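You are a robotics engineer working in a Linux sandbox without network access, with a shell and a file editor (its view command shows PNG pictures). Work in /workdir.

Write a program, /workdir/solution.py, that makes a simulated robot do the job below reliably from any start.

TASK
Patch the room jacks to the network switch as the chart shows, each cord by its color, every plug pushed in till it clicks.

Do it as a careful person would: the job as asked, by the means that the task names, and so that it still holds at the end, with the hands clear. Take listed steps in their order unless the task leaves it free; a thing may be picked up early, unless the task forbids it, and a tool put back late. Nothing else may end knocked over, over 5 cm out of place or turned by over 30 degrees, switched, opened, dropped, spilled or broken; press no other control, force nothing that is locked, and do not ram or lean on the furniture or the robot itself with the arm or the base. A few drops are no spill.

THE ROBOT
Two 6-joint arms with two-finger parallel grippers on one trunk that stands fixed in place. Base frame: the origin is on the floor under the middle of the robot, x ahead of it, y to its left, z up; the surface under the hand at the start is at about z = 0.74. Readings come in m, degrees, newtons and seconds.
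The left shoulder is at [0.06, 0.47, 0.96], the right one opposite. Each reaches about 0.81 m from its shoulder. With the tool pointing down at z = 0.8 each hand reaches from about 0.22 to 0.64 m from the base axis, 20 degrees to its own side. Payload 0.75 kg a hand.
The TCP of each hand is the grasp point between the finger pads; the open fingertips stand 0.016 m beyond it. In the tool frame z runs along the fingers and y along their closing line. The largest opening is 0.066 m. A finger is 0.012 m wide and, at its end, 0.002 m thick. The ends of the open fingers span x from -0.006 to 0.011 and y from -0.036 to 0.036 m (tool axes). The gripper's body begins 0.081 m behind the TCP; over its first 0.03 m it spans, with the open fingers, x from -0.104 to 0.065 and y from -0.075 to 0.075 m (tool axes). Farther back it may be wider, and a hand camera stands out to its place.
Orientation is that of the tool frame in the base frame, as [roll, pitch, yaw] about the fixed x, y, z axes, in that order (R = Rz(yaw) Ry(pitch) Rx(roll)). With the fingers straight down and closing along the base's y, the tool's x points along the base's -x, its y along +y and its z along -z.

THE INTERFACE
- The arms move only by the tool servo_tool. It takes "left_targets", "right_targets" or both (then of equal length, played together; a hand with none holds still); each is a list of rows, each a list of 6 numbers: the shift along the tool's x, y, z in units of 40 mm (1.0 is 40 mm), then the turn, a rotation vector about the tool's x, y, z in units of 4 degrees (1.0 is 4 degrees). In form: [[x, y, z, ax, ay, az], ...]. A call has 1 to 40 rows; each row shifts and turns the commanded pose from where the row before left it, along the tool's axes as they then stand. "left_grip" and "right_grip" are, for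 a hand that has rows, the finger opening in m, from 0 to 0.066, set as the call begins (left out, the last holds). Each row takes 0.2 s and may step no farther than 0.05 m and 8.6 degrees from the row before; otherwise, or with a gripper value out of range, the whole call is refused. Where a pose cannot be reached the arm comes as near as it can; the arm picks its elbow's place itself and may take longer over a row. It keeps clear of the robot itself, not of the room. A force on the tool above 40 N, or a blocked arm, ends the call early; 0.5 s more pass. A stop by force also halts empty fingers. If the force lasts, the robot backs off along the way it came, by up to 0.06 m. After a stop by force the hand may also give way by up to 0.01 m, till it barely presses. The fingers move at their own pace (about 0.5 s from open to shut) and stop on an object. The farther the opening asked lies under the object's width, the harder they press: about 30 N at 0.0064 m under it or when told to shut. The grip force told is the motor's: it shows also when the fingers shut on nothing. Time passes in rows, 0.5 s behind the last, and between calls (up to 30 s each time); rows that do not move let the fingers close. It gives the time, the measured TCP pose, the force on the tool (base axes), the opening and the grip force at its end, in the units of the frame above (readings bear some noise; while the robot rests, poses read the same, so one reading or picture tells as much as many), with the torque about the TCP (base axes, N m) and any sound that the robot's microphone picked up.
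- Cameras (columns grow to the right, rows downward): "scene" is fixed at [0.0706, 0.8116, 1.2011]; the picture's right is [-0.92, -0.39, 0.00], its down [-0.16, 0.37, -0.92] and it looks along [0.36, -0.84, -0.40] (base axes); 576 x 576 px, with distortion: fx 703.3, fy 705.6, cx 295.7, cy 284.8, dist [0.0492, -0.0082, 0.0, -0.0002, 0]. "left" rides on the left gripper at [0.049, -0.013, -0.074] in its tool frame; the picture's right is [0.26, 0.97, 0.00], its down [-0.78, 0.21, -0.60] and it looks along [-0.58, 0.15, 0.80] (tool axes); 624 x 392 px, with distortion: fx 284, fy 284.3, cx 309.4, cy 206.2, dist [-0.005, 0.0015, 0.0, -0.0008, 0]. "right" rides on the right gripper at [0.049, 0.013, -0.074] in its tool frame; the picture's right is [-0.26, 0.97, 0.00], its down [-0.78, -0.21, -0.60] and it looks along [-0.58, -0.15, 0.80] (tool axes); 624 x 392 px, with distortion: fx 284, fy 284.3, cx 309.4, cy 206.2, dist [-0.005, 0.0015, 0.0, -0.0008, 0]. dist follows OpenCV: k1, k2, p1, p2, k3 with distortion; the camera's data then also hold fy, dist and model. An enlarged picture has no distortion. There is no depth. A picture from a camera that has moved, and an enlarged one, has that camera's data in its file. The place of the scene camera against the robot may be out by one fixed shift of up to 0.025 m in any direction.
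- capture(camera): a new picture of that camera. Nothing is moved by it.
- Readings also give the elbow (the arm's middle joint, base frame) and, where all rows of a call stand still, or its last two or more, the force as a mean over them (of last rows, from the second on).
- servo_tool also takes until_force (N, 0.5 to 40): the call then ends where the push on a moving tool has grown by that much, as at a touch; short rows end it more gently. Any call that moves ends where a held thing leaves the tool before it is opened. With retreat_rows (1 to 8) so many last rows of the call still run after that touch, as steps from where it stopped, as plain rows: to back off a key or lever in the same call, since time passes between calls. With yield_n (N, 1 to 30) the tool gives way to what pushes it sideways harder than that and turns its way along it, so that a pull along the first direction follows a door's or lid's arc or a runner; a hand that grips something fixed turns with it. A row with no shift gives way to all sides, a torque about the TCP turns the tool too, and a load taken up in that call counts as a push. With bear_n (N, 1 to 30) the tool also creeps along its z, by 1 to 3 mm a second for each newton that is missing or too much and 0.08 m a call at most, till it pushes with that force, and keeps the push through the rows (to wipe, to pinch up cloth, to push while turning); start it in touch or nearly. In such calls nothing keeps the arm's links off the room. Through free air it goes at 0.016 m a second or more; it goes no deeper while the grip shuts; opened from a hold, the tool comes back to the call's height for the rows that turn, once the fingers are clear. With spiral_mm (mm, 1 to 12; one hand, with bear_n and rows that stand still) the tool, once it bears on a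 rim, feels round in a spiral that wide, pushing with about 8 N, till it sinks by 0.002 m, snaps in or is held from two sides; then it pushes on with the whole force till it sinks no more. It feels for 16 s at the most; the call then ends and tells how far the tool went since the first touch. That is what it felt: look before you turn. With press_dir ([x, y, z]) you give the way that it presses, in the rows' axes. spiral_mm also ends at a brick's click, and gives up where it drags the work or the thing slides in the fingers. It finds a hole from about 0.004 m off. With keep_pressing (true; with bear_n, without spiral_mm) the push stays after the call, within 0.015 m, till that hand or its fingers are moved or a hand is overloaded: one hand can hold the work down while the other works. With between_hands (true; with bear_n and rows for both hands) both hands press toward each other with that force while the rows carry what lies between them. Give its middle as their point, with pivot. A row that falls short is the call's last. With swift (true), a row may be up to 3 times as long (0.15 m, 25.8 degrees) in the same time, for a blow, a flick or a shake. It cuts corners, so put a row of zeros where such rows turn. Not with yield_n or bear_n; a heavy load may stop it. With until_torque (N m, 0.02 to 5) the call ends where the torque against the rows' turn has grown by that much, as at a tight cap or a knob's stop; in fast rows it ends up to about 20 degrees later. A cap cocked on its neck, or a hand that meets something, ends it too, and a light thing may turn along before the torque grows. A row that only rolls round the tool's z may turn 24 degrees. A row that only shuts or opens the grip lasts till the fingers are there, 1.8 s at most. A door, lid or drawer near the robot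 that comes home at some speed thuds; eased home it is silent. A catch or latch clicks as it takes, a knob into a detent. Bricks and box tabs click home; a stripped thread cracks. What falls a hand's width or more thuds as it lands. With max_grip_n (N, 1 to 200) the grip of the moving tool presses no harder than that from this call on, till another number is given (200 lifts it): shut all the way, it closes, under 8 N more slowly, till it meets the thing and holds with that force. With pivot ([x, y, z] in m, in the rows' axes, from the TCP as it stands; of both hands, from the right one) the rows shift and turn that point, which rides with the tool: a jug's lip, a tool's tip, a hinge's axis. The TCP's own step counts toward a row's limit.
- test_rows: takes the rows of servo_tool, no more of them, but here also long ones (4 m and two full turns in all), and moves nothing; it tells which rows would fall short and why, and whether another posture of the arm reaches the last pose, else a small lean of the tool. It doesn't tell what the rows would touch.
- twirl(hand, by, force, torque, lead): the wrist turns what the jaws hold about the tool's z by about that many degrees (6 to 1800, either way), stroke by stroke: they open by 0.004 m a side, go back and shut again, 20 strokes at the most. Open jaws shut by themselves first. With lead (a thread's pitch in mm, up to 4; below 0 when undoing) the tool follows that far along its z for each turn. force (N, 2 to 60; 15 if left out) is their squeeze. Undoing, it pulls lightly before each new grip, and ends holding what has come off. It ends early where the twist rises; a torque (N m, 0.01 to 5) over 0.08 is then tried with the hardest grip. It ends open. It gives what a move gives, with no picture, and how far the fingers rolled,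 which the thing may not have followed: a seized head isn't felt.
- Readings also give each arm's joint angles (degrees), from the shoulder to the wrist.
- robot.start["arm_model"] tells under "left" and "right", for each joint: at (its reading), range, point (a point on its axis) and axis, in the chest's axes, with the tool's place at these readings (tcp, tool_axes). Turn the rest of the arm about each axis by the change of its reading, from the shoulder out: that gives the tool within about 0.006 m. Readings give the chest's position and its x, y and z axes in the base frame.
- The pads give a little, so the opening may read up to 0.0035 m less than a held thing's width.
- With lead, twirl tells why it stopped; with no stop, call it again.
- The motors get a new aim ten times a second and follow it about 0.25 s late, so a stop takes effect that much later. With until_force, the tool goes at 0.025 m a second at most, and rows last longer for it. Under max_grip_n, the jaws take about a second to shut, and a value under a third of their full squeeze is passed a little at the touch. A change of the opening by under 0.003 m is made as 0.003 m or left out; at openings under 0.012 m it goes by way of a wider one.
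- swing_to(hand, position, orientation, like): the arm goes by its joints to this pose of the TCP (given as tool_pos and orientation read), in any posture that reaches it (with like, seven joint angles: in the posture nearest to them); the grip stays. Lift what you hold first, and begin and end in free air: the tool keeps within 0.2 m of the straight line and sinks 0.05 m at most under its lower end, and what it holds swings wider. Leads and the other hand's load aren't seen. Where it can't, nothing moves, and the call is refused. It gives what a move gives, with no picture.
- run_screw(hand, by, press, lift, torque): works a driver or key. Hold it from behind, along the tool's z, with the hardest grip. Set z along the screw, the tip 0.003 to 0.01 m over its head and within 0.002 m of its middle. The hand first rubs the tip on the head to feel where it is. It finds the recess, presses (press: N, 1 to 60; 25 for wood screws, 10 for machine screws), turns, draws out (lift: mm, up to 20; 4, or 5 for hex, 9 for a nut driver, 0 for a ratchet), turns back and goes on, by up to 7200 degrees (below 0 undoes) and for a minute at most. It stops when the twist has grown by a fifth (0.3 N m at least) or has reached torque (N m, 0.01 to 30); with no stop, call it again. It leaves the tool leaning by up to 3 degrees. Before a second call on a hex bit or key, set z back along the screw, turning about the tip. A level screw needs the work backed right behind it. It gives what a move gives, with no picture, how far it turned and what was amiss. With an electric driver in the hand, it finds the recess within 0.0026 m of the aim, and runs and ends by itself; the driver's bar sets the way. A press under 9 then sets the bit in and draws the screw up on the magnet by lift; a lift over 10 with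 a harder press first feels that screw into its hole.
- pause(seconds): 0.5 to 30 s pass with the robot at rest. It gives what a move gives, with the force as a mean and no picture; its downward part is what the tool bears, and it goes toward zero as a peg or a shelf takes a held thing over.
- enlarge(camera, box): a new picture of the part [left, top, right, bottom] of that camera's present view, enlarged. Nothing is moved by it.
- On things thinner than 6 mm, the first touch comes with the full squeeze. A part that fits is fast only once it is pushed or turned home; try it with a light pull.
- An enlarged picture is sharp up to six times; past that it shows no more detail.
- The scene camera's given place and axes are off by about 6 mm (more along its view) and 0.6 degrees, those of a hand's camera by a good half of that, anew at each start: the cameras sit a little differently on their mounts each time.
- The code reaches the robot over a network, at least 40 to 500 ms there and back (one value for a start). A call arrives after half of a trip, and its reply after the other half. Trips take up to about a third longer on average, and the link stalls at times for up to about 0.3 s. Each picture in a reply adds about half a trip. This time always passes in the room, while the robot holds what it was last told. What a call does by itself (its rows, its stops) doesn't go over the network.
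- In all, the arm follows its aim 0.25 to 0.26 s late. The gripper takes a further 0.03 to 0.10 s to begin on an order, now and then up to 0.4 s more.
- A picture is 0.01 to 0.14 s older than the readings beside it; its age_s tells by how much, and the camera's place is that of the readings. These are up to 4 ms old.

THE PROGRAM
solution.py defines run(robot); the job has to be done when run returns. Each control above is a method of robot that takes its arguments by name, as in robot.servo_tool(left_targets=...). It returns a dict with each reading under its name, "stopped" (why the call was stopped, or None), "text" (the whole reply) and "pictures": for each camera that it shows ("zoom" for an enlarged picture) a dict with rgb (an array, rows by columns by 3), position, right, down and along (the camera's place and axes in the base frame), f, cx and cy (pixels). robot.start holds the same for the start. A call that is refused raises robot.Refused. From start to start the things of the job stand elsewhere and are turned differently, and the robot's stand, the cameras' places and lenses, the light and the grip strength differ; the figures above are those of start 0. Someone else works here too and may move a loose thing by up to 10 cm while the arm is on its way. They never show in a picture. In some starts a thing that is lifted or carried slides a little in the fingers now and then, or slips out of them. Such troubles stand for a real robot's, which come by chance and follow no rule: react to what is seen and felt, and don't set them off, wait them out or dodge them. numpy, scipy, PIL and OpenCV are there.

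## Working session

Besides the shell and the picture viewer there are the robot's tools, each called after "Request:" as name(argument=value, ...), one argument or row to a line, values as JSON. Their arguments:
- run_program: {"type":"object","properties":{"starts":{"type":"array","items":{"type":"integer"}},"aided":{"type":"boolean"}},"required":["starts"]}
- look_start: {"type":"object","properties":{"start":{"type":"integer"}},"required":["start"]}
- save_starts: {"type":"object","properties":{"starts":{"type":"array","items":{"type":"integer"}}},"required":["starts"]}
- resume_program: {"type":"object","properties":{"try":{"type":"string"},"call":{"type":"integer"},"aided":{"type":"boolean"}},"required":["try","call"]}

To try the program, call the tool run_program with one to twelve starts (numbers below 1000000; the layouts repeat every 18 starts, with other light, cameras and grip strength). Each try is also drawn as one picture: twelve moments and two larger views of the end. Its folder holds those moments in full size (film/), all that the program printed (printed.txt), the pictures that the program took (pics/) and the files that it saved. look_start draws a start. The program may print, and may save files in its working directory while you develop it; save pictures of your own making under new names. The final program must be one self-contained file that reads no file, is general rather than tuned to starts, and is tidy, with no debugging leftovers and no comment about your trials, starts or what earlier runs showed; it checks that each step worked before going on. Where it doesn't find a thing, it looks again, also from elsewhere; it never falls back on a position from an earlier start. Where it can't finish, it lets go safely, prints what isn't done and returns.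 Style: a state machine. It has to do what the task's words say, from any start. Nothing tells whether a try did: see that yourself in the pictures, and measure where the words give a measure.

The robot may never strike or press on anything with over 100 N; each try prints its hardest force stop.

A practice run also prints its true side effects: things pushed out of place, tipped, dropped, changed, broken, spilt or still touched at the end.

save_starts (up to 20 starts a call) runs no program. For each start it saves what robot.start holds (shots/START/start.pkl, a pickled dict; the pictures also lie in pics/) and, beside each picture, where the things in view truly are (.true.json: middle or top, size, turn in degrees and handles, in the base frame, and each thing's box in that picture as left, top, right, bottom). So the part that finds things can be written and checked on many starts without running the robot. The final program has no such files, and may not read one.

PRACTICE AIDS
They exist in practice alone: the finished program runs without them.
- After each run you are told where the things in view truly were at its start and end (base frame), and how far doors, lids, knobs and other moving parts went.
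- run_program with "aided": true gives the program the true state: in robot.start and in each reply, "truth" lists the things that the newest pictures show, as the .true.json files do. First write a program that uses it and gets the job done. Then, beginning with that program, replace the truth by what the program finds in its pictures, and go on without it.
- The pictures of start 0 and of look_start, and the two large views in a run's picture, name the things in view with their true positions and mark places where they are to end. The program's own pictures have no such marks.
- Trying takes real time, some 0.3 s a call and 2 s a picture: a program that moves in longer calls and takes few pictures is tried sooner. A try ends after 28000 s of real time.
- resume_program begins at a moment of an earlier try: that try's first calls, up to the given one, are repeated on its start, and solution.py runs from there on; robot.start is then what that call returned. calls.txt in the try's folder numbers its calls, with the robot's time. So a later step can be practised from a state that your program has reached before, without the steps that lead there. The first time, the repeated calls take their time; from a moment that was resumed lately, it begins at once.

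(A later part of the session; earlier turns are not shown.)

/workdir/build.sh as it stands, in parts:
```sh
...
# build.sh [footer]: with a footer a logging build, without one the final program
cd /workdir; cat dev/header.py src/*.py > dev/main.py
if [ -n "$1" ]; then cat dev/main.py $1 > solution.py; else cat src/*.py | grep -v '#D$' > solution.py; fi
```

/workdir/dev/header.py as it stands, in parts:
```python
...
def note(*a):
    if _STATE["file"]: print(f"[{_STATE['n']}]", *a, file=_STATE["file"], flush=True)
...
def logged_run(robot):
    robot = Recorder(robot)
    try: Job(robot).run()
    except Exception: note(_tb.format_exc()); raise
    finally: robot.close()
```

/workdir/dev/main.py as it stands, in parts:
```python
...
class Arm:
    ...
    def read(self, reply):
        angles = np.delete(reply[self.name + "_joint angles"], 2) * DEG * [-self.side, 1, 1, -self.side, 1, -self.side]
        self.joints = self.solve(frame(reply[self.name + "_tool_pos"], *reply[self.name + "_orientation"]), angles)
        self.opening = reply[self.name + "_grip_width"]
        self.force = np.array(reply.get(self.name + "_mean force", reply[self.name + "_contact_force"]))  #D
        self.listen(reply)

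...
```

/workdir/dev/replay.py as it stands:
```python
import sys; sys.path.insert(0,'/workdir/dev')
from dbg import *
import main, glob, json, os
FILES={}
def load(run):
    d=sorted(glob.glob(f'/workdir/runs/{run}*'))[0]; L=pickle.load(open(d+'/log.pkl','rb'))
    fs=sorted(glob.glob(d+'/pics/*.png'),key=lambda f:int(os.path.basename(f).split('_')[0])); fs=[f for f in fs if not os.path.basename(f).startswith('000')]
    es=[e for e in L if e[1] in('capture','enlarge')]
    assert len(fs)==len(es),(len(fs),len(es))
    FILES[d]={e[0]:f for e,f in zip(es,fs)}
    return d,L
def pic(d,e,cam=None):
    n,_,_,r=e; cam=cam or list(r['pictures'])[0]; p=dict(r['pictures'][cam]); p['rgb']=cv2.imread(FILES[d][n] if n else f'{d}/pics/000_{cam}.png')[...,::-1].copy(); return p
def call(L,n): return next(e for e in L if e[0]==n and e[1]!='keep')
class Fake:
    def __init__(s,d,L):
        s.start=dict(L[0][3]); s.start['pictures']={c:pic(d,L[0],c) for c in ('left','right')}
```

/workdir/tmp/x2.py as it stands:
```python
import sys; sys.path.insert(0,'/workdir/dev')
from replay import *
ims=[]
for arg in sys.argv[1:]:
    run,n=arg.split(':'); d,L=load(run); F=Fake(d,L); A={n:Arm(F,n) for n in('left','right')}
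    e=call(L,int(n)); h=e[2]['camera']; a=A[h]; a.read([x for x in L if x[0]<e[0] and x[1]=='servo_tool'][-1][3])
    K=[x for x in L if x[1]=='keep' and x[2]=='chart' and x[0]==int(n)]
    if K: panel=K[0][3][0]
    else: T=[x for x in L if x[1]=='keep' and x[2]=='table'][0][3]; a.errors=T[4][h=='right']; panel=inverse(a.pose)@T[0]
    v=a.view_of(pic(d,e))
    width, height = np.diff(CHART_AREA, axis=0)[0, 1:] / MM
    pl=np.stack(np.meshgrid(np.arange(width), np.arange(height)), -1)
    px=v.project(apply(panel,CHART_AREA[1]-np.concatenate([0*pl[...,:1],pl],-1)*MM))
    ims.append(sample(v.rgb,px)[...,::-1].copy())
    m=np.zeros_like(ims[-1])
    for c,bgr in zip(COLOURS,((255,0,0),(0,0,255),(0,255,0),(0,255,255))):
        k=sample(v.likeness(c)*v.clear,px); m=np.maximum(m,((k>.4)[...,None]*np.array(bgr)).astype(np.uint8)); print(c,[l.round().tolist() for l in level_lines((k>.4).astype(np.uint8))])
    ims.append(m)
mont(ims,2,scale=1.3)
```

```bash
cd /workdir && python3 - <<'EOF'
p='dev/header.py'; s=open(p).read()
s=s.replace("    except Exception: note(_tb.format_exc()); raise\n","    except SystemError: note('CUT OFF'); print('cut off by the development budget')\n    except Exception: note(_tb.format_exc()); raise\n")
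open(p,'w').write(s)
EOF
python3 tmp/x2.py 026_start28:36 026_start28:38 026_start33:29 026_start33:31 026_start33:40 026_start26:29 026_start22:29 026_start30:36 | paste - - - - | cut -c1-220
```

```text
blue [[[144.0, 48.0], [298.0, 42.0]]]	red [[[141.0, 80.0], [301.0, 72.0]]]	green [[[137.0, 115.0], [303.0, 104.0]]]	yellow [[[134.0, 152.0], [304.0, 139.0]]]
blue [[[144.0, 49.0], [299.0, 42.0]]]	red [[[140.0, 81.0], [301.0, 73.0]]]	green [[[135.0, 116.0], [303.0, 105.0]]]	yellow [[[131.0, 153.0], [304.0, 140.0]]]
blue [[[182.0, 56.0], [270.0, 57.0]]]	red [[[185.0, 91.0], [268.0, 93.0]]]	green [[[188.0, 129.0], [266.0, 132.0]]]	yellow [[[191.0, 171.0], [261.0, 173.0]]]
blue [[[105.0, 53.0], [269.0, 57.0]]]	red [[[97.0, 88.0], [267.0, 92.0]]]	green [[[86.0, 126.0], [263.0, 131.0]]]	yellow [[[77.0, 166.0], [259.0, 172.0]]]
blue [[[105.0, 54.0], [270.0, 56.0]]]	red [[[97.0, 88.0], [269.0, 92.0]]]	green [[[89.0, 126.0], [267.0, 130.0]]]	yellow [[[80.0, 166.0], [263.0, 171.0]]]
blue [[[203.0, 55.0], [367.0, 59.0]]]	red [[[197.0, 89.0], [367.0, 95.0]]]	green [[[191.0, 125.0], [367.0, 133.0]]]	yellow [[[185.0, 165.0], [366.0, 175.0]]]
blue [[[197.0, 50.0], [350.0, 46.0]]]	red [[[196.0, 83.0], [354.0, 77.0]]]	green [[[194.0, 118.0], [358.0, 110.0]]]	yellow [[[193.0, 156.0], [361.0, 145.0]]]
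blue [[[222.0, 56.0], [388.0, 55.0]]]	red [[[217.0, 92.0], [392.0, 91.0]]]	green [[[213.0, 130.0], [394.0, 129.0]]]	yellow [[[209.0, 171.0], [396.0, 170.0]]]
```

View /workdir/tmp/m.png

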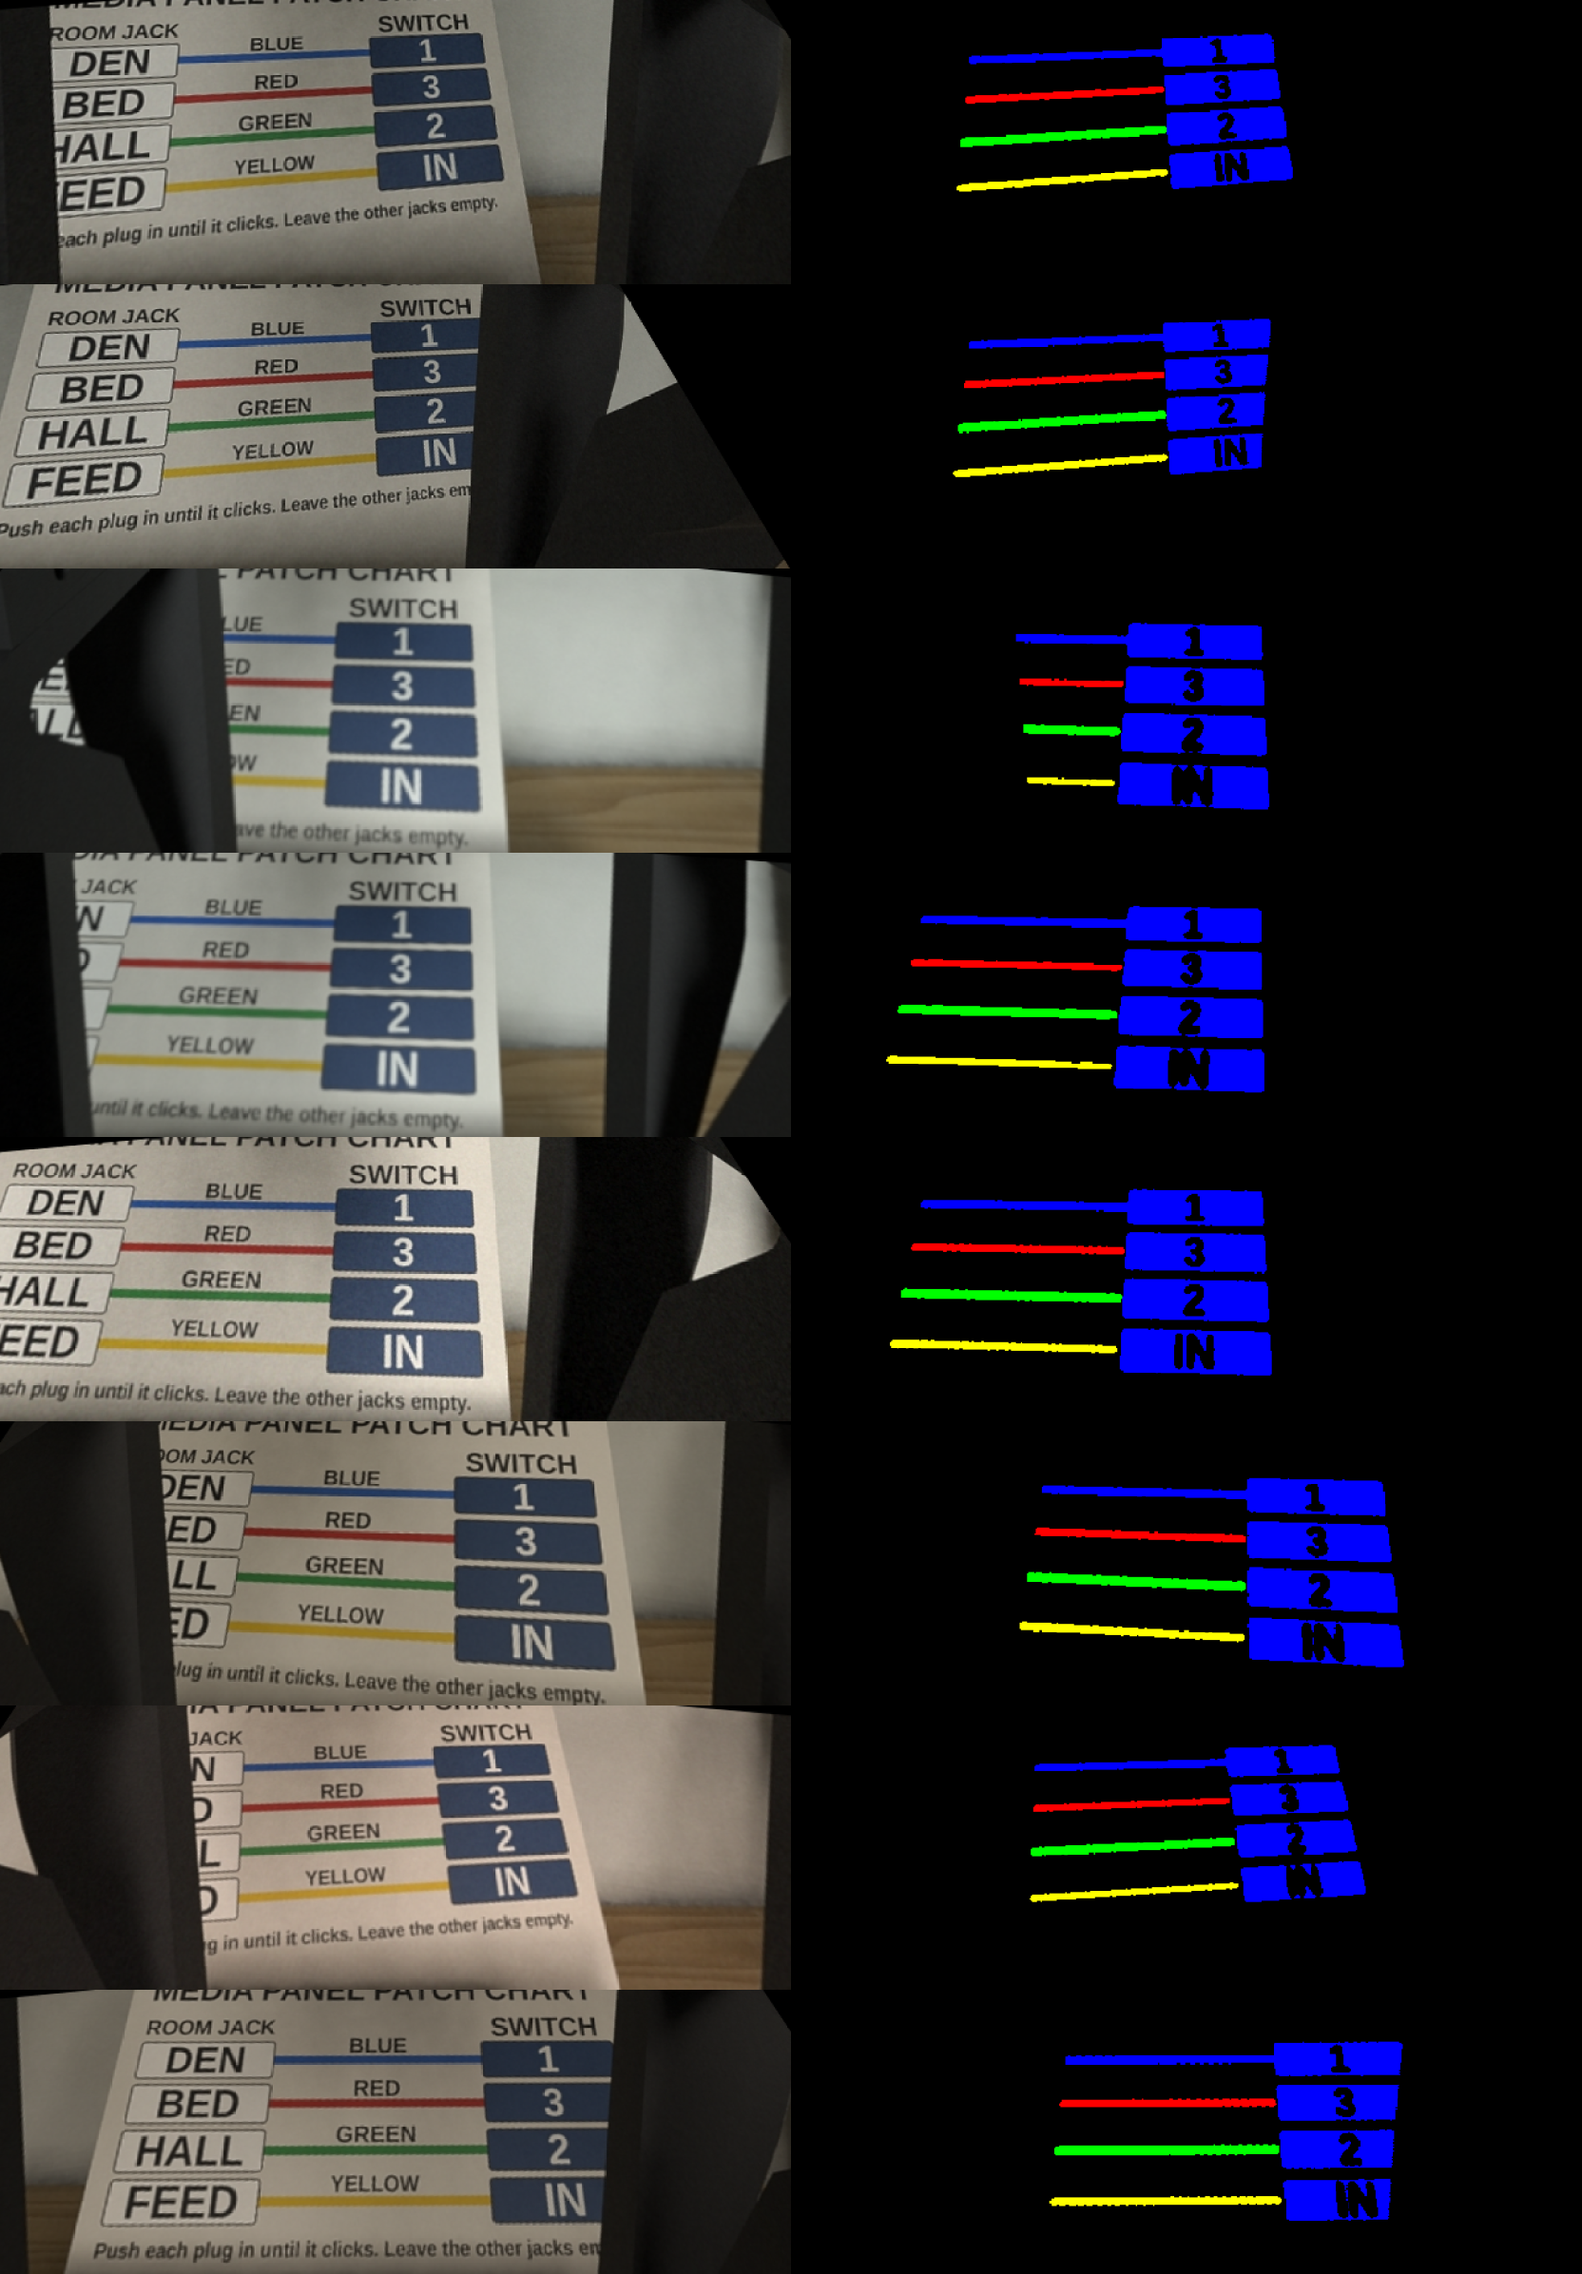

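```bash
cd /workdir && ls -la . src dev tmp | head -120 && wc -l src/* && cat build.sh && cat dev/header.py dev/job.py
```

```text
.:
total 144
drwxr-xr-x 10 agent agent   4096 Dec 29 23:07 .
drwxr-xr-x 22 root  root    4096 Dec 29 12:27 ..
-rwxr-xr-x  1 agent agent    253 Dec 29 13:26 build.sh
drwxr-xr-x  3 agent agent   4096 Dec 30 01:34 dev
drwxr-xr-x  5 agent agent   4096 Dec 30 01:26 old
drwxr-xr-x  2 agent agent   4096 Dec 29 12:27 pics
drwxr-xr-x 65 agent agent   4096 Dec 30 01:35 runs
drwxr-xr-x 20 agent agent   4096 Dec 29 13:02 shots
-rw-r--r--  1 agent agent 101418 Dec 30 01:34 solution.py
drwxr-xr-x  2 agent agent   4096 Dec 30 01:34 src
drwxr-xr-x  3 agent agent   4096 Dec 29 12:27 start0
drwxr-xr-x  3 agent agent   4096 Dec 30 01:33 tmp

dev:
total 224
drwxr-xr-x  3 agent agent   4096 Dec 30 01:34 .
drwxr-xr-x 10 agent agent   4096 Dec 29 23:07 ..
drwxr-xr-x  2 agent agent   4096 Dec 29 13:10 __pycache__
-rw-r--r--  1 agent agent   2410 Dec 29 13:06 base.py
-rw-r--r--  1 agent agent   1076 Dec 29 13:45 dbg.py
-rw-r--r--  1 agent agent   2746 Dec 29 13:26 e1.py
-rw-r--r--  1 agent agent   1354 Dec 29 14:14 e10.py
-rw-r--r--  1 agent agent   1508 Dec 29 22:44 e11.py
-rw-r--r--  1 agent agent   3661 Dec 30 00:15 e12.py
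-rw-r--r--  1 agent agent    678 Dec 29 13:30 e2.py
-rw-r--r--  1 agent agent   6954 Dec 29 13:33 e3.py
-rw-r--r--  1 agent agent   6466 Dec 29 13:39 e4.py
-rw-r--r--  1 agent agent   7132 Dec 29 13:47 e5.py
-rw-r--r--  1 agent agent   7494 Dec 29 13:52 e6.py
-rw-r--r--  1 agent agent   1286 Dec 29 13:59 e7.py
-rw-r--r--  1 agent agent   1372 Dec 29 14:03 e8.py
-rw-r--r--  1 agent agent   1786 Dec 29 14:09 e9.py
-rw-r--r--  1 agent agent   2463 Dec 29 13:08 geo.py
-rw-r--r--  1 agent agent   3274 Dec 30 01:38 header.py
-rw-r--r--  1 agent agent     17 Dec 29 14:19 job.py
-rw-r--r--  1 agent agent   1492 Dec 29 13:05 kin.py
-rw-r--r--  1 agent agent   4749 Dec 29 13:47 lib3.py
-rw-r--r--  1 agent agent 101401 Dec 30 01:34 main.py
-rw-r--r--  1 agent agent   4718 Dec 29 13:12 plugfit0.py
-rw-r--r--  1 agent agent   1983 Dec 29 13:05 reach.py
-rw-r--r--  1 agent agent    924 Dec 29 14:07 replay.py

src:
total 116
drwxr-xr-x  2 agent agent  4096 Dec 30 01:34 .
drwxr-xr-x 10 agent agent  4096 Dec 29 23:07 ..
-rw-r--r--  1 agent agent  4997 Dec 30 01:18 10_geometry.py
-rw-r--r--  1 agent agent 35298 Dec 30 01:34 20_view.py
-rw-r--r--  1 agent agent 13431 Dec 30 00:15 30_arm.py
-rw-r--r--  1 agent agent 19106 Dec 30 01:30 40_plan.py
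-rw-r--r--  1 agent agent 25379 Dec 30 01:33 50_job.py

tmp:
total 13512
drwxr-xr-x  3 agent agent    4096 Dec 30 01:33 .
drwxr-xr-x 10 agent agent    4096 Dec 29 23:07 ..
-rw-r--r--  1 agent agent   48198 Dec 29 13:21 D.pkl
-rw-r--r--  1 agent agent  724388 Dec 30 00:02 a.png
-rw-r--r--  1 agent agent  473071 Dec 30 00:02 b.png
-rw-r--r--  1 agent agent     957 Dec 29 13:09 ba.pkl
-rw-r--r--  1 agent agent  381565 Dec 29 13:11 c.png
-rw-r--r--  1 agent agent    6121 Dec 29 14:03 f.py
-rw-r--r--  1 agent agent    1171 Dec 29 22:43 j.py
-rw-r--r--  1 agent agent    1400 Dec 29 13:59 k.py
drwxr-xr-x  2 agent agent    4096 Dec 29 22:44 keep22
-rw-r--r--  1 agent agent 2425654 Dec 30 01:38 m.png
-rw-r--r--  1 agent agent     835 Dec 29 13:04 m.py
-rw-r--r--  1 agent agent  965969 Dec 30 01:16 m1.png
-rw-r--r--  1 agent agent    1328 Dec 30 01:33 o1.txt
-rw-r--r--  1 agent agent    1164 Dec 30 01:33 o2.txt
-rwxr-xr-x  1 agent agent    1052 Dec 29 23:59 s.sh
-rw-r--r--  1 agent agent 2982466 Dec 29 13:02 scenes0.png
-rw-r--r--  1 agent agent 2901791 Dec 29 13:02 scenes1.png
-rw-r--r--  1 agent agent 2736091 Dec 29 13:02 scenes2.png
-rw-r--r--  1 agent agent     599 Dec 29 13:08 t1.py
-rw-r--r--  1 agent agent    1780 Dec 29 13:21 t10.py
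-rw-r--r--  1 agent agent    1296 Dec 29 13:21 t11.py
-rw-r--r--  1 agent agent     710 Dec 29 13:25 t12.py
-rw-r--r--  1 agent agent     724 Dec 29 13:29 t13.py
-rw-r--r--  1 agent agent    3834 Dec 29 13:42 t14.py
-rw-r--r--  1 agent agent     907 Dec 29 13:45 t15.py
-rw-r--r--  1 agent agent    2916 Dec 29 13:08 t2.py
-rw-r--r--  1 agent agent     630 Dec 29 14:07 t20.py
-rw-r--r--  1 agent agent    1516 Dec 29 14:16 t21.py
-rw-r--r--  1 agent agent    1462 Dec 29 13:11 t3.py
-rw-r--r--  1 agent agent    1652 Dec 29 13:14 t4.py
-rw-r--r--  1 agent agent     793 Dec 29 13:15 t5.py
-rw-r--r--  1 agent agent    2027 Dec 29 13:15 t6.py
-rw-r--r--  1 agent agent     597 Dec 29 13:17 t7.py
-rw-r--r--  1 agent agent    2076 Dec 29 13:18 t8.py
-rw-r--r--  1 agent agent    1698 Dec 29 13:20 t9.py
-rw-r--r--  1 agent agent    1191 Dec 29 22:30 u1.py
-rw-r--r--  1 agent agent    1443 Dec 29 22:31 u2.py
-rw-r--r--  1 agent agent     317 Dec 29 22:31 u3.py
-rw-r--r--  1 agent agent    1704 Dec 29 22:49 u4.py
-rw-r--r--  1 agent agent    2182 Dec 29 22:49 u5.py
-rw-r--r--  1 agent agent    1910 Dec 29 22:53 u6.py
-rw-r--r--  1 agent agent    2321 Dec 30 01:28 v1.py
-rw-r--r--  1 agent agent    1492 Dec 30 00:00 v2.py
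-rw-r--r--  1 agent agent     810 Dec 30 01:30 v3.py
-rw-r--r--  1 agent agent    1305 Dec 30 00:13 w1.py
-rw-r--r--  1 agent agent    1023 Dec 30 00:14 w2.py
-rw-r--r--  1 agent agent     934 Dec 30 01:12 w3.py
-rw-r--r--  1 agent agent    1724 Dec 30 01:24 w4.py
-rw-r--r--  1 agent agent    1225 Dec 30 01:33 x1.py
-rw-r--r--  1 agent agent    1150 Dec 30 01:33 x2.py
  156 src/10_geometry.py
  662 src/20_view.py
  266 src/30_arm.py
  339 src/40_plan.py
  506 src/50_job.py
 1929 total
#!/bin/sh
# build.sh [footer]: with a footer a logging build, without one the final program
cd /workdir; cat dev/header.py src/*.py > dev/main.py
if [ -n "$1" ]; then cat dev/main.py $1 > solution.py; else cat src/*.py | grep -v '#D$' > solution.py; fi
import pickle as _pickle, time as _time, traceback as _tb
import numpy as _np
_np.set_printoptions(precision=2, suppress=True, linewidth=200)
_LOG = []
_STATE = {"n": 0, "file": None, "shots": 0, "t": 0, "most": 85, "began": _time.time(), "seconds": 4200}
def extra(r):
    return [l for l in r["text"].split("\n") if not l.startswith(("stops so far", "t:", "left_", "right_", "chest", "left joints", "right joints"))]
def note(*a):
    if _STATE["file"]: print(f"[{_STATE['n']}]", *a, file=_STATE["file"], flush=True)
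def rpy(T):
    return _np.r_[T[:3, 3] * 1000, Rotation.from_matrix(T[:3, :3]).as_euler("xyz", degrees=True)].round(1)
def snap(name, v, items=()):
    if not _STATE["file"]: return
    im = (255 * (v.rgb[..., ::-1] / 255.) ** 0.7).astype(_np.uint8).copy()
    for P, col in items:
        for p in v.project(P): cv2.circle(im, tuple(p.round().astype(int)), 1 if v.focal > 500 else 0, col, -1)
    cv2.imwrite(f"s{_STATE['n']:04d}_{name}.jpg", im[::-1, ::-1], [1, 88])
def plugpts(v, T):
    return apply(T, _np.vstack([e.points[::2] for e in plug_by_contrast(False)(v, T)[:4]]))
def keep(name, obj):
    if _STATE["file"]: _LOG.append((_STATE["n"], "keep", name, _pickle.loads(_pickle.dumps(obj))))
class Recorder:
    def __init__(s, robot):
        s._r = robot; s.start = robot.start; s.Refused = robot.Refused; s.truth = robot.start.get("truth")
        _STATE["file"] = open("log.txt", "w"); s._store("start", {}, robot.start)
    def _store(s, name, k, r):
        q = dict(r); q["pictures"] = {c: {a: b for a, b in p.items() if a != "rgb"} for c, p in (r.get("pictures") or {}).items()}
        _LOG.append((_STATE["n"], name, k, q))
    def __getattr__(s, name):
        def call(**k):
            if _STATE["n"] >= _STATE["most"] or _time.time() - _STATE["began"] > _STATE["seconds"]: raise SystemError("call budget")
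            r = getattr(s._r, name)(**k); _STATE["n"] += 1; s._store(name, k, r)
            if r.get("truth") is not None: s.truth = r["truth"]
            if name not in ("capture", "enlarge") and extra(r): note("  !!", extra(r))
            return r
        return call
    def close(s):
        _pickle.dump(_LOG, open("log.pkl", "wb"))
def truths(job, colour):
    return [(t['centre'], t['yaw'], t['tilt']) for t in (getattr(job.robot, 'truth', None) or []) if t['name'] == colour + ' plug']
def show_tip(job, tag):
    a = job.arm; note("  tip", tag, rpy(inverse(plug_in(job.jack, 0)) @ a.pose @ job.held), a.force.round(), a.clicked)
def show_plan(job):
    p = job.plan; g = Rotation.from_matrix((p.grasp.tool @ FINGERS_DOWN)[:3, :3]).as_euler("XYZ", degrees=True).round()
    note("PLAN", p.arm.name, p.plug.colour, rpy(inverse(job.panel) @ p.plug.pose), "jack", p.jack, "grasp", g, round(p.grasp.opening * 1000), "rest", None if p.resting is None else rpy(inverse(job.panel) @ p.resting), round(p.cost, 1))
def show_table(job):
    t = job.table; keep("table", (t.panel, dict(t.filled), [tuple(p) for p in t.plugs], t.cords.astype(_np.float16), [a.errors for a in job.arms]))
def logged_run(robot):
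    robot = Recorder(robot)
    try: Job(robot).run()
    except SystemError: note('CUT OFF'); print('cut off by the development budget')
    except Exception: note(_tb.format_exc()); raise
    finally: robot.close()
run = logged_run
```

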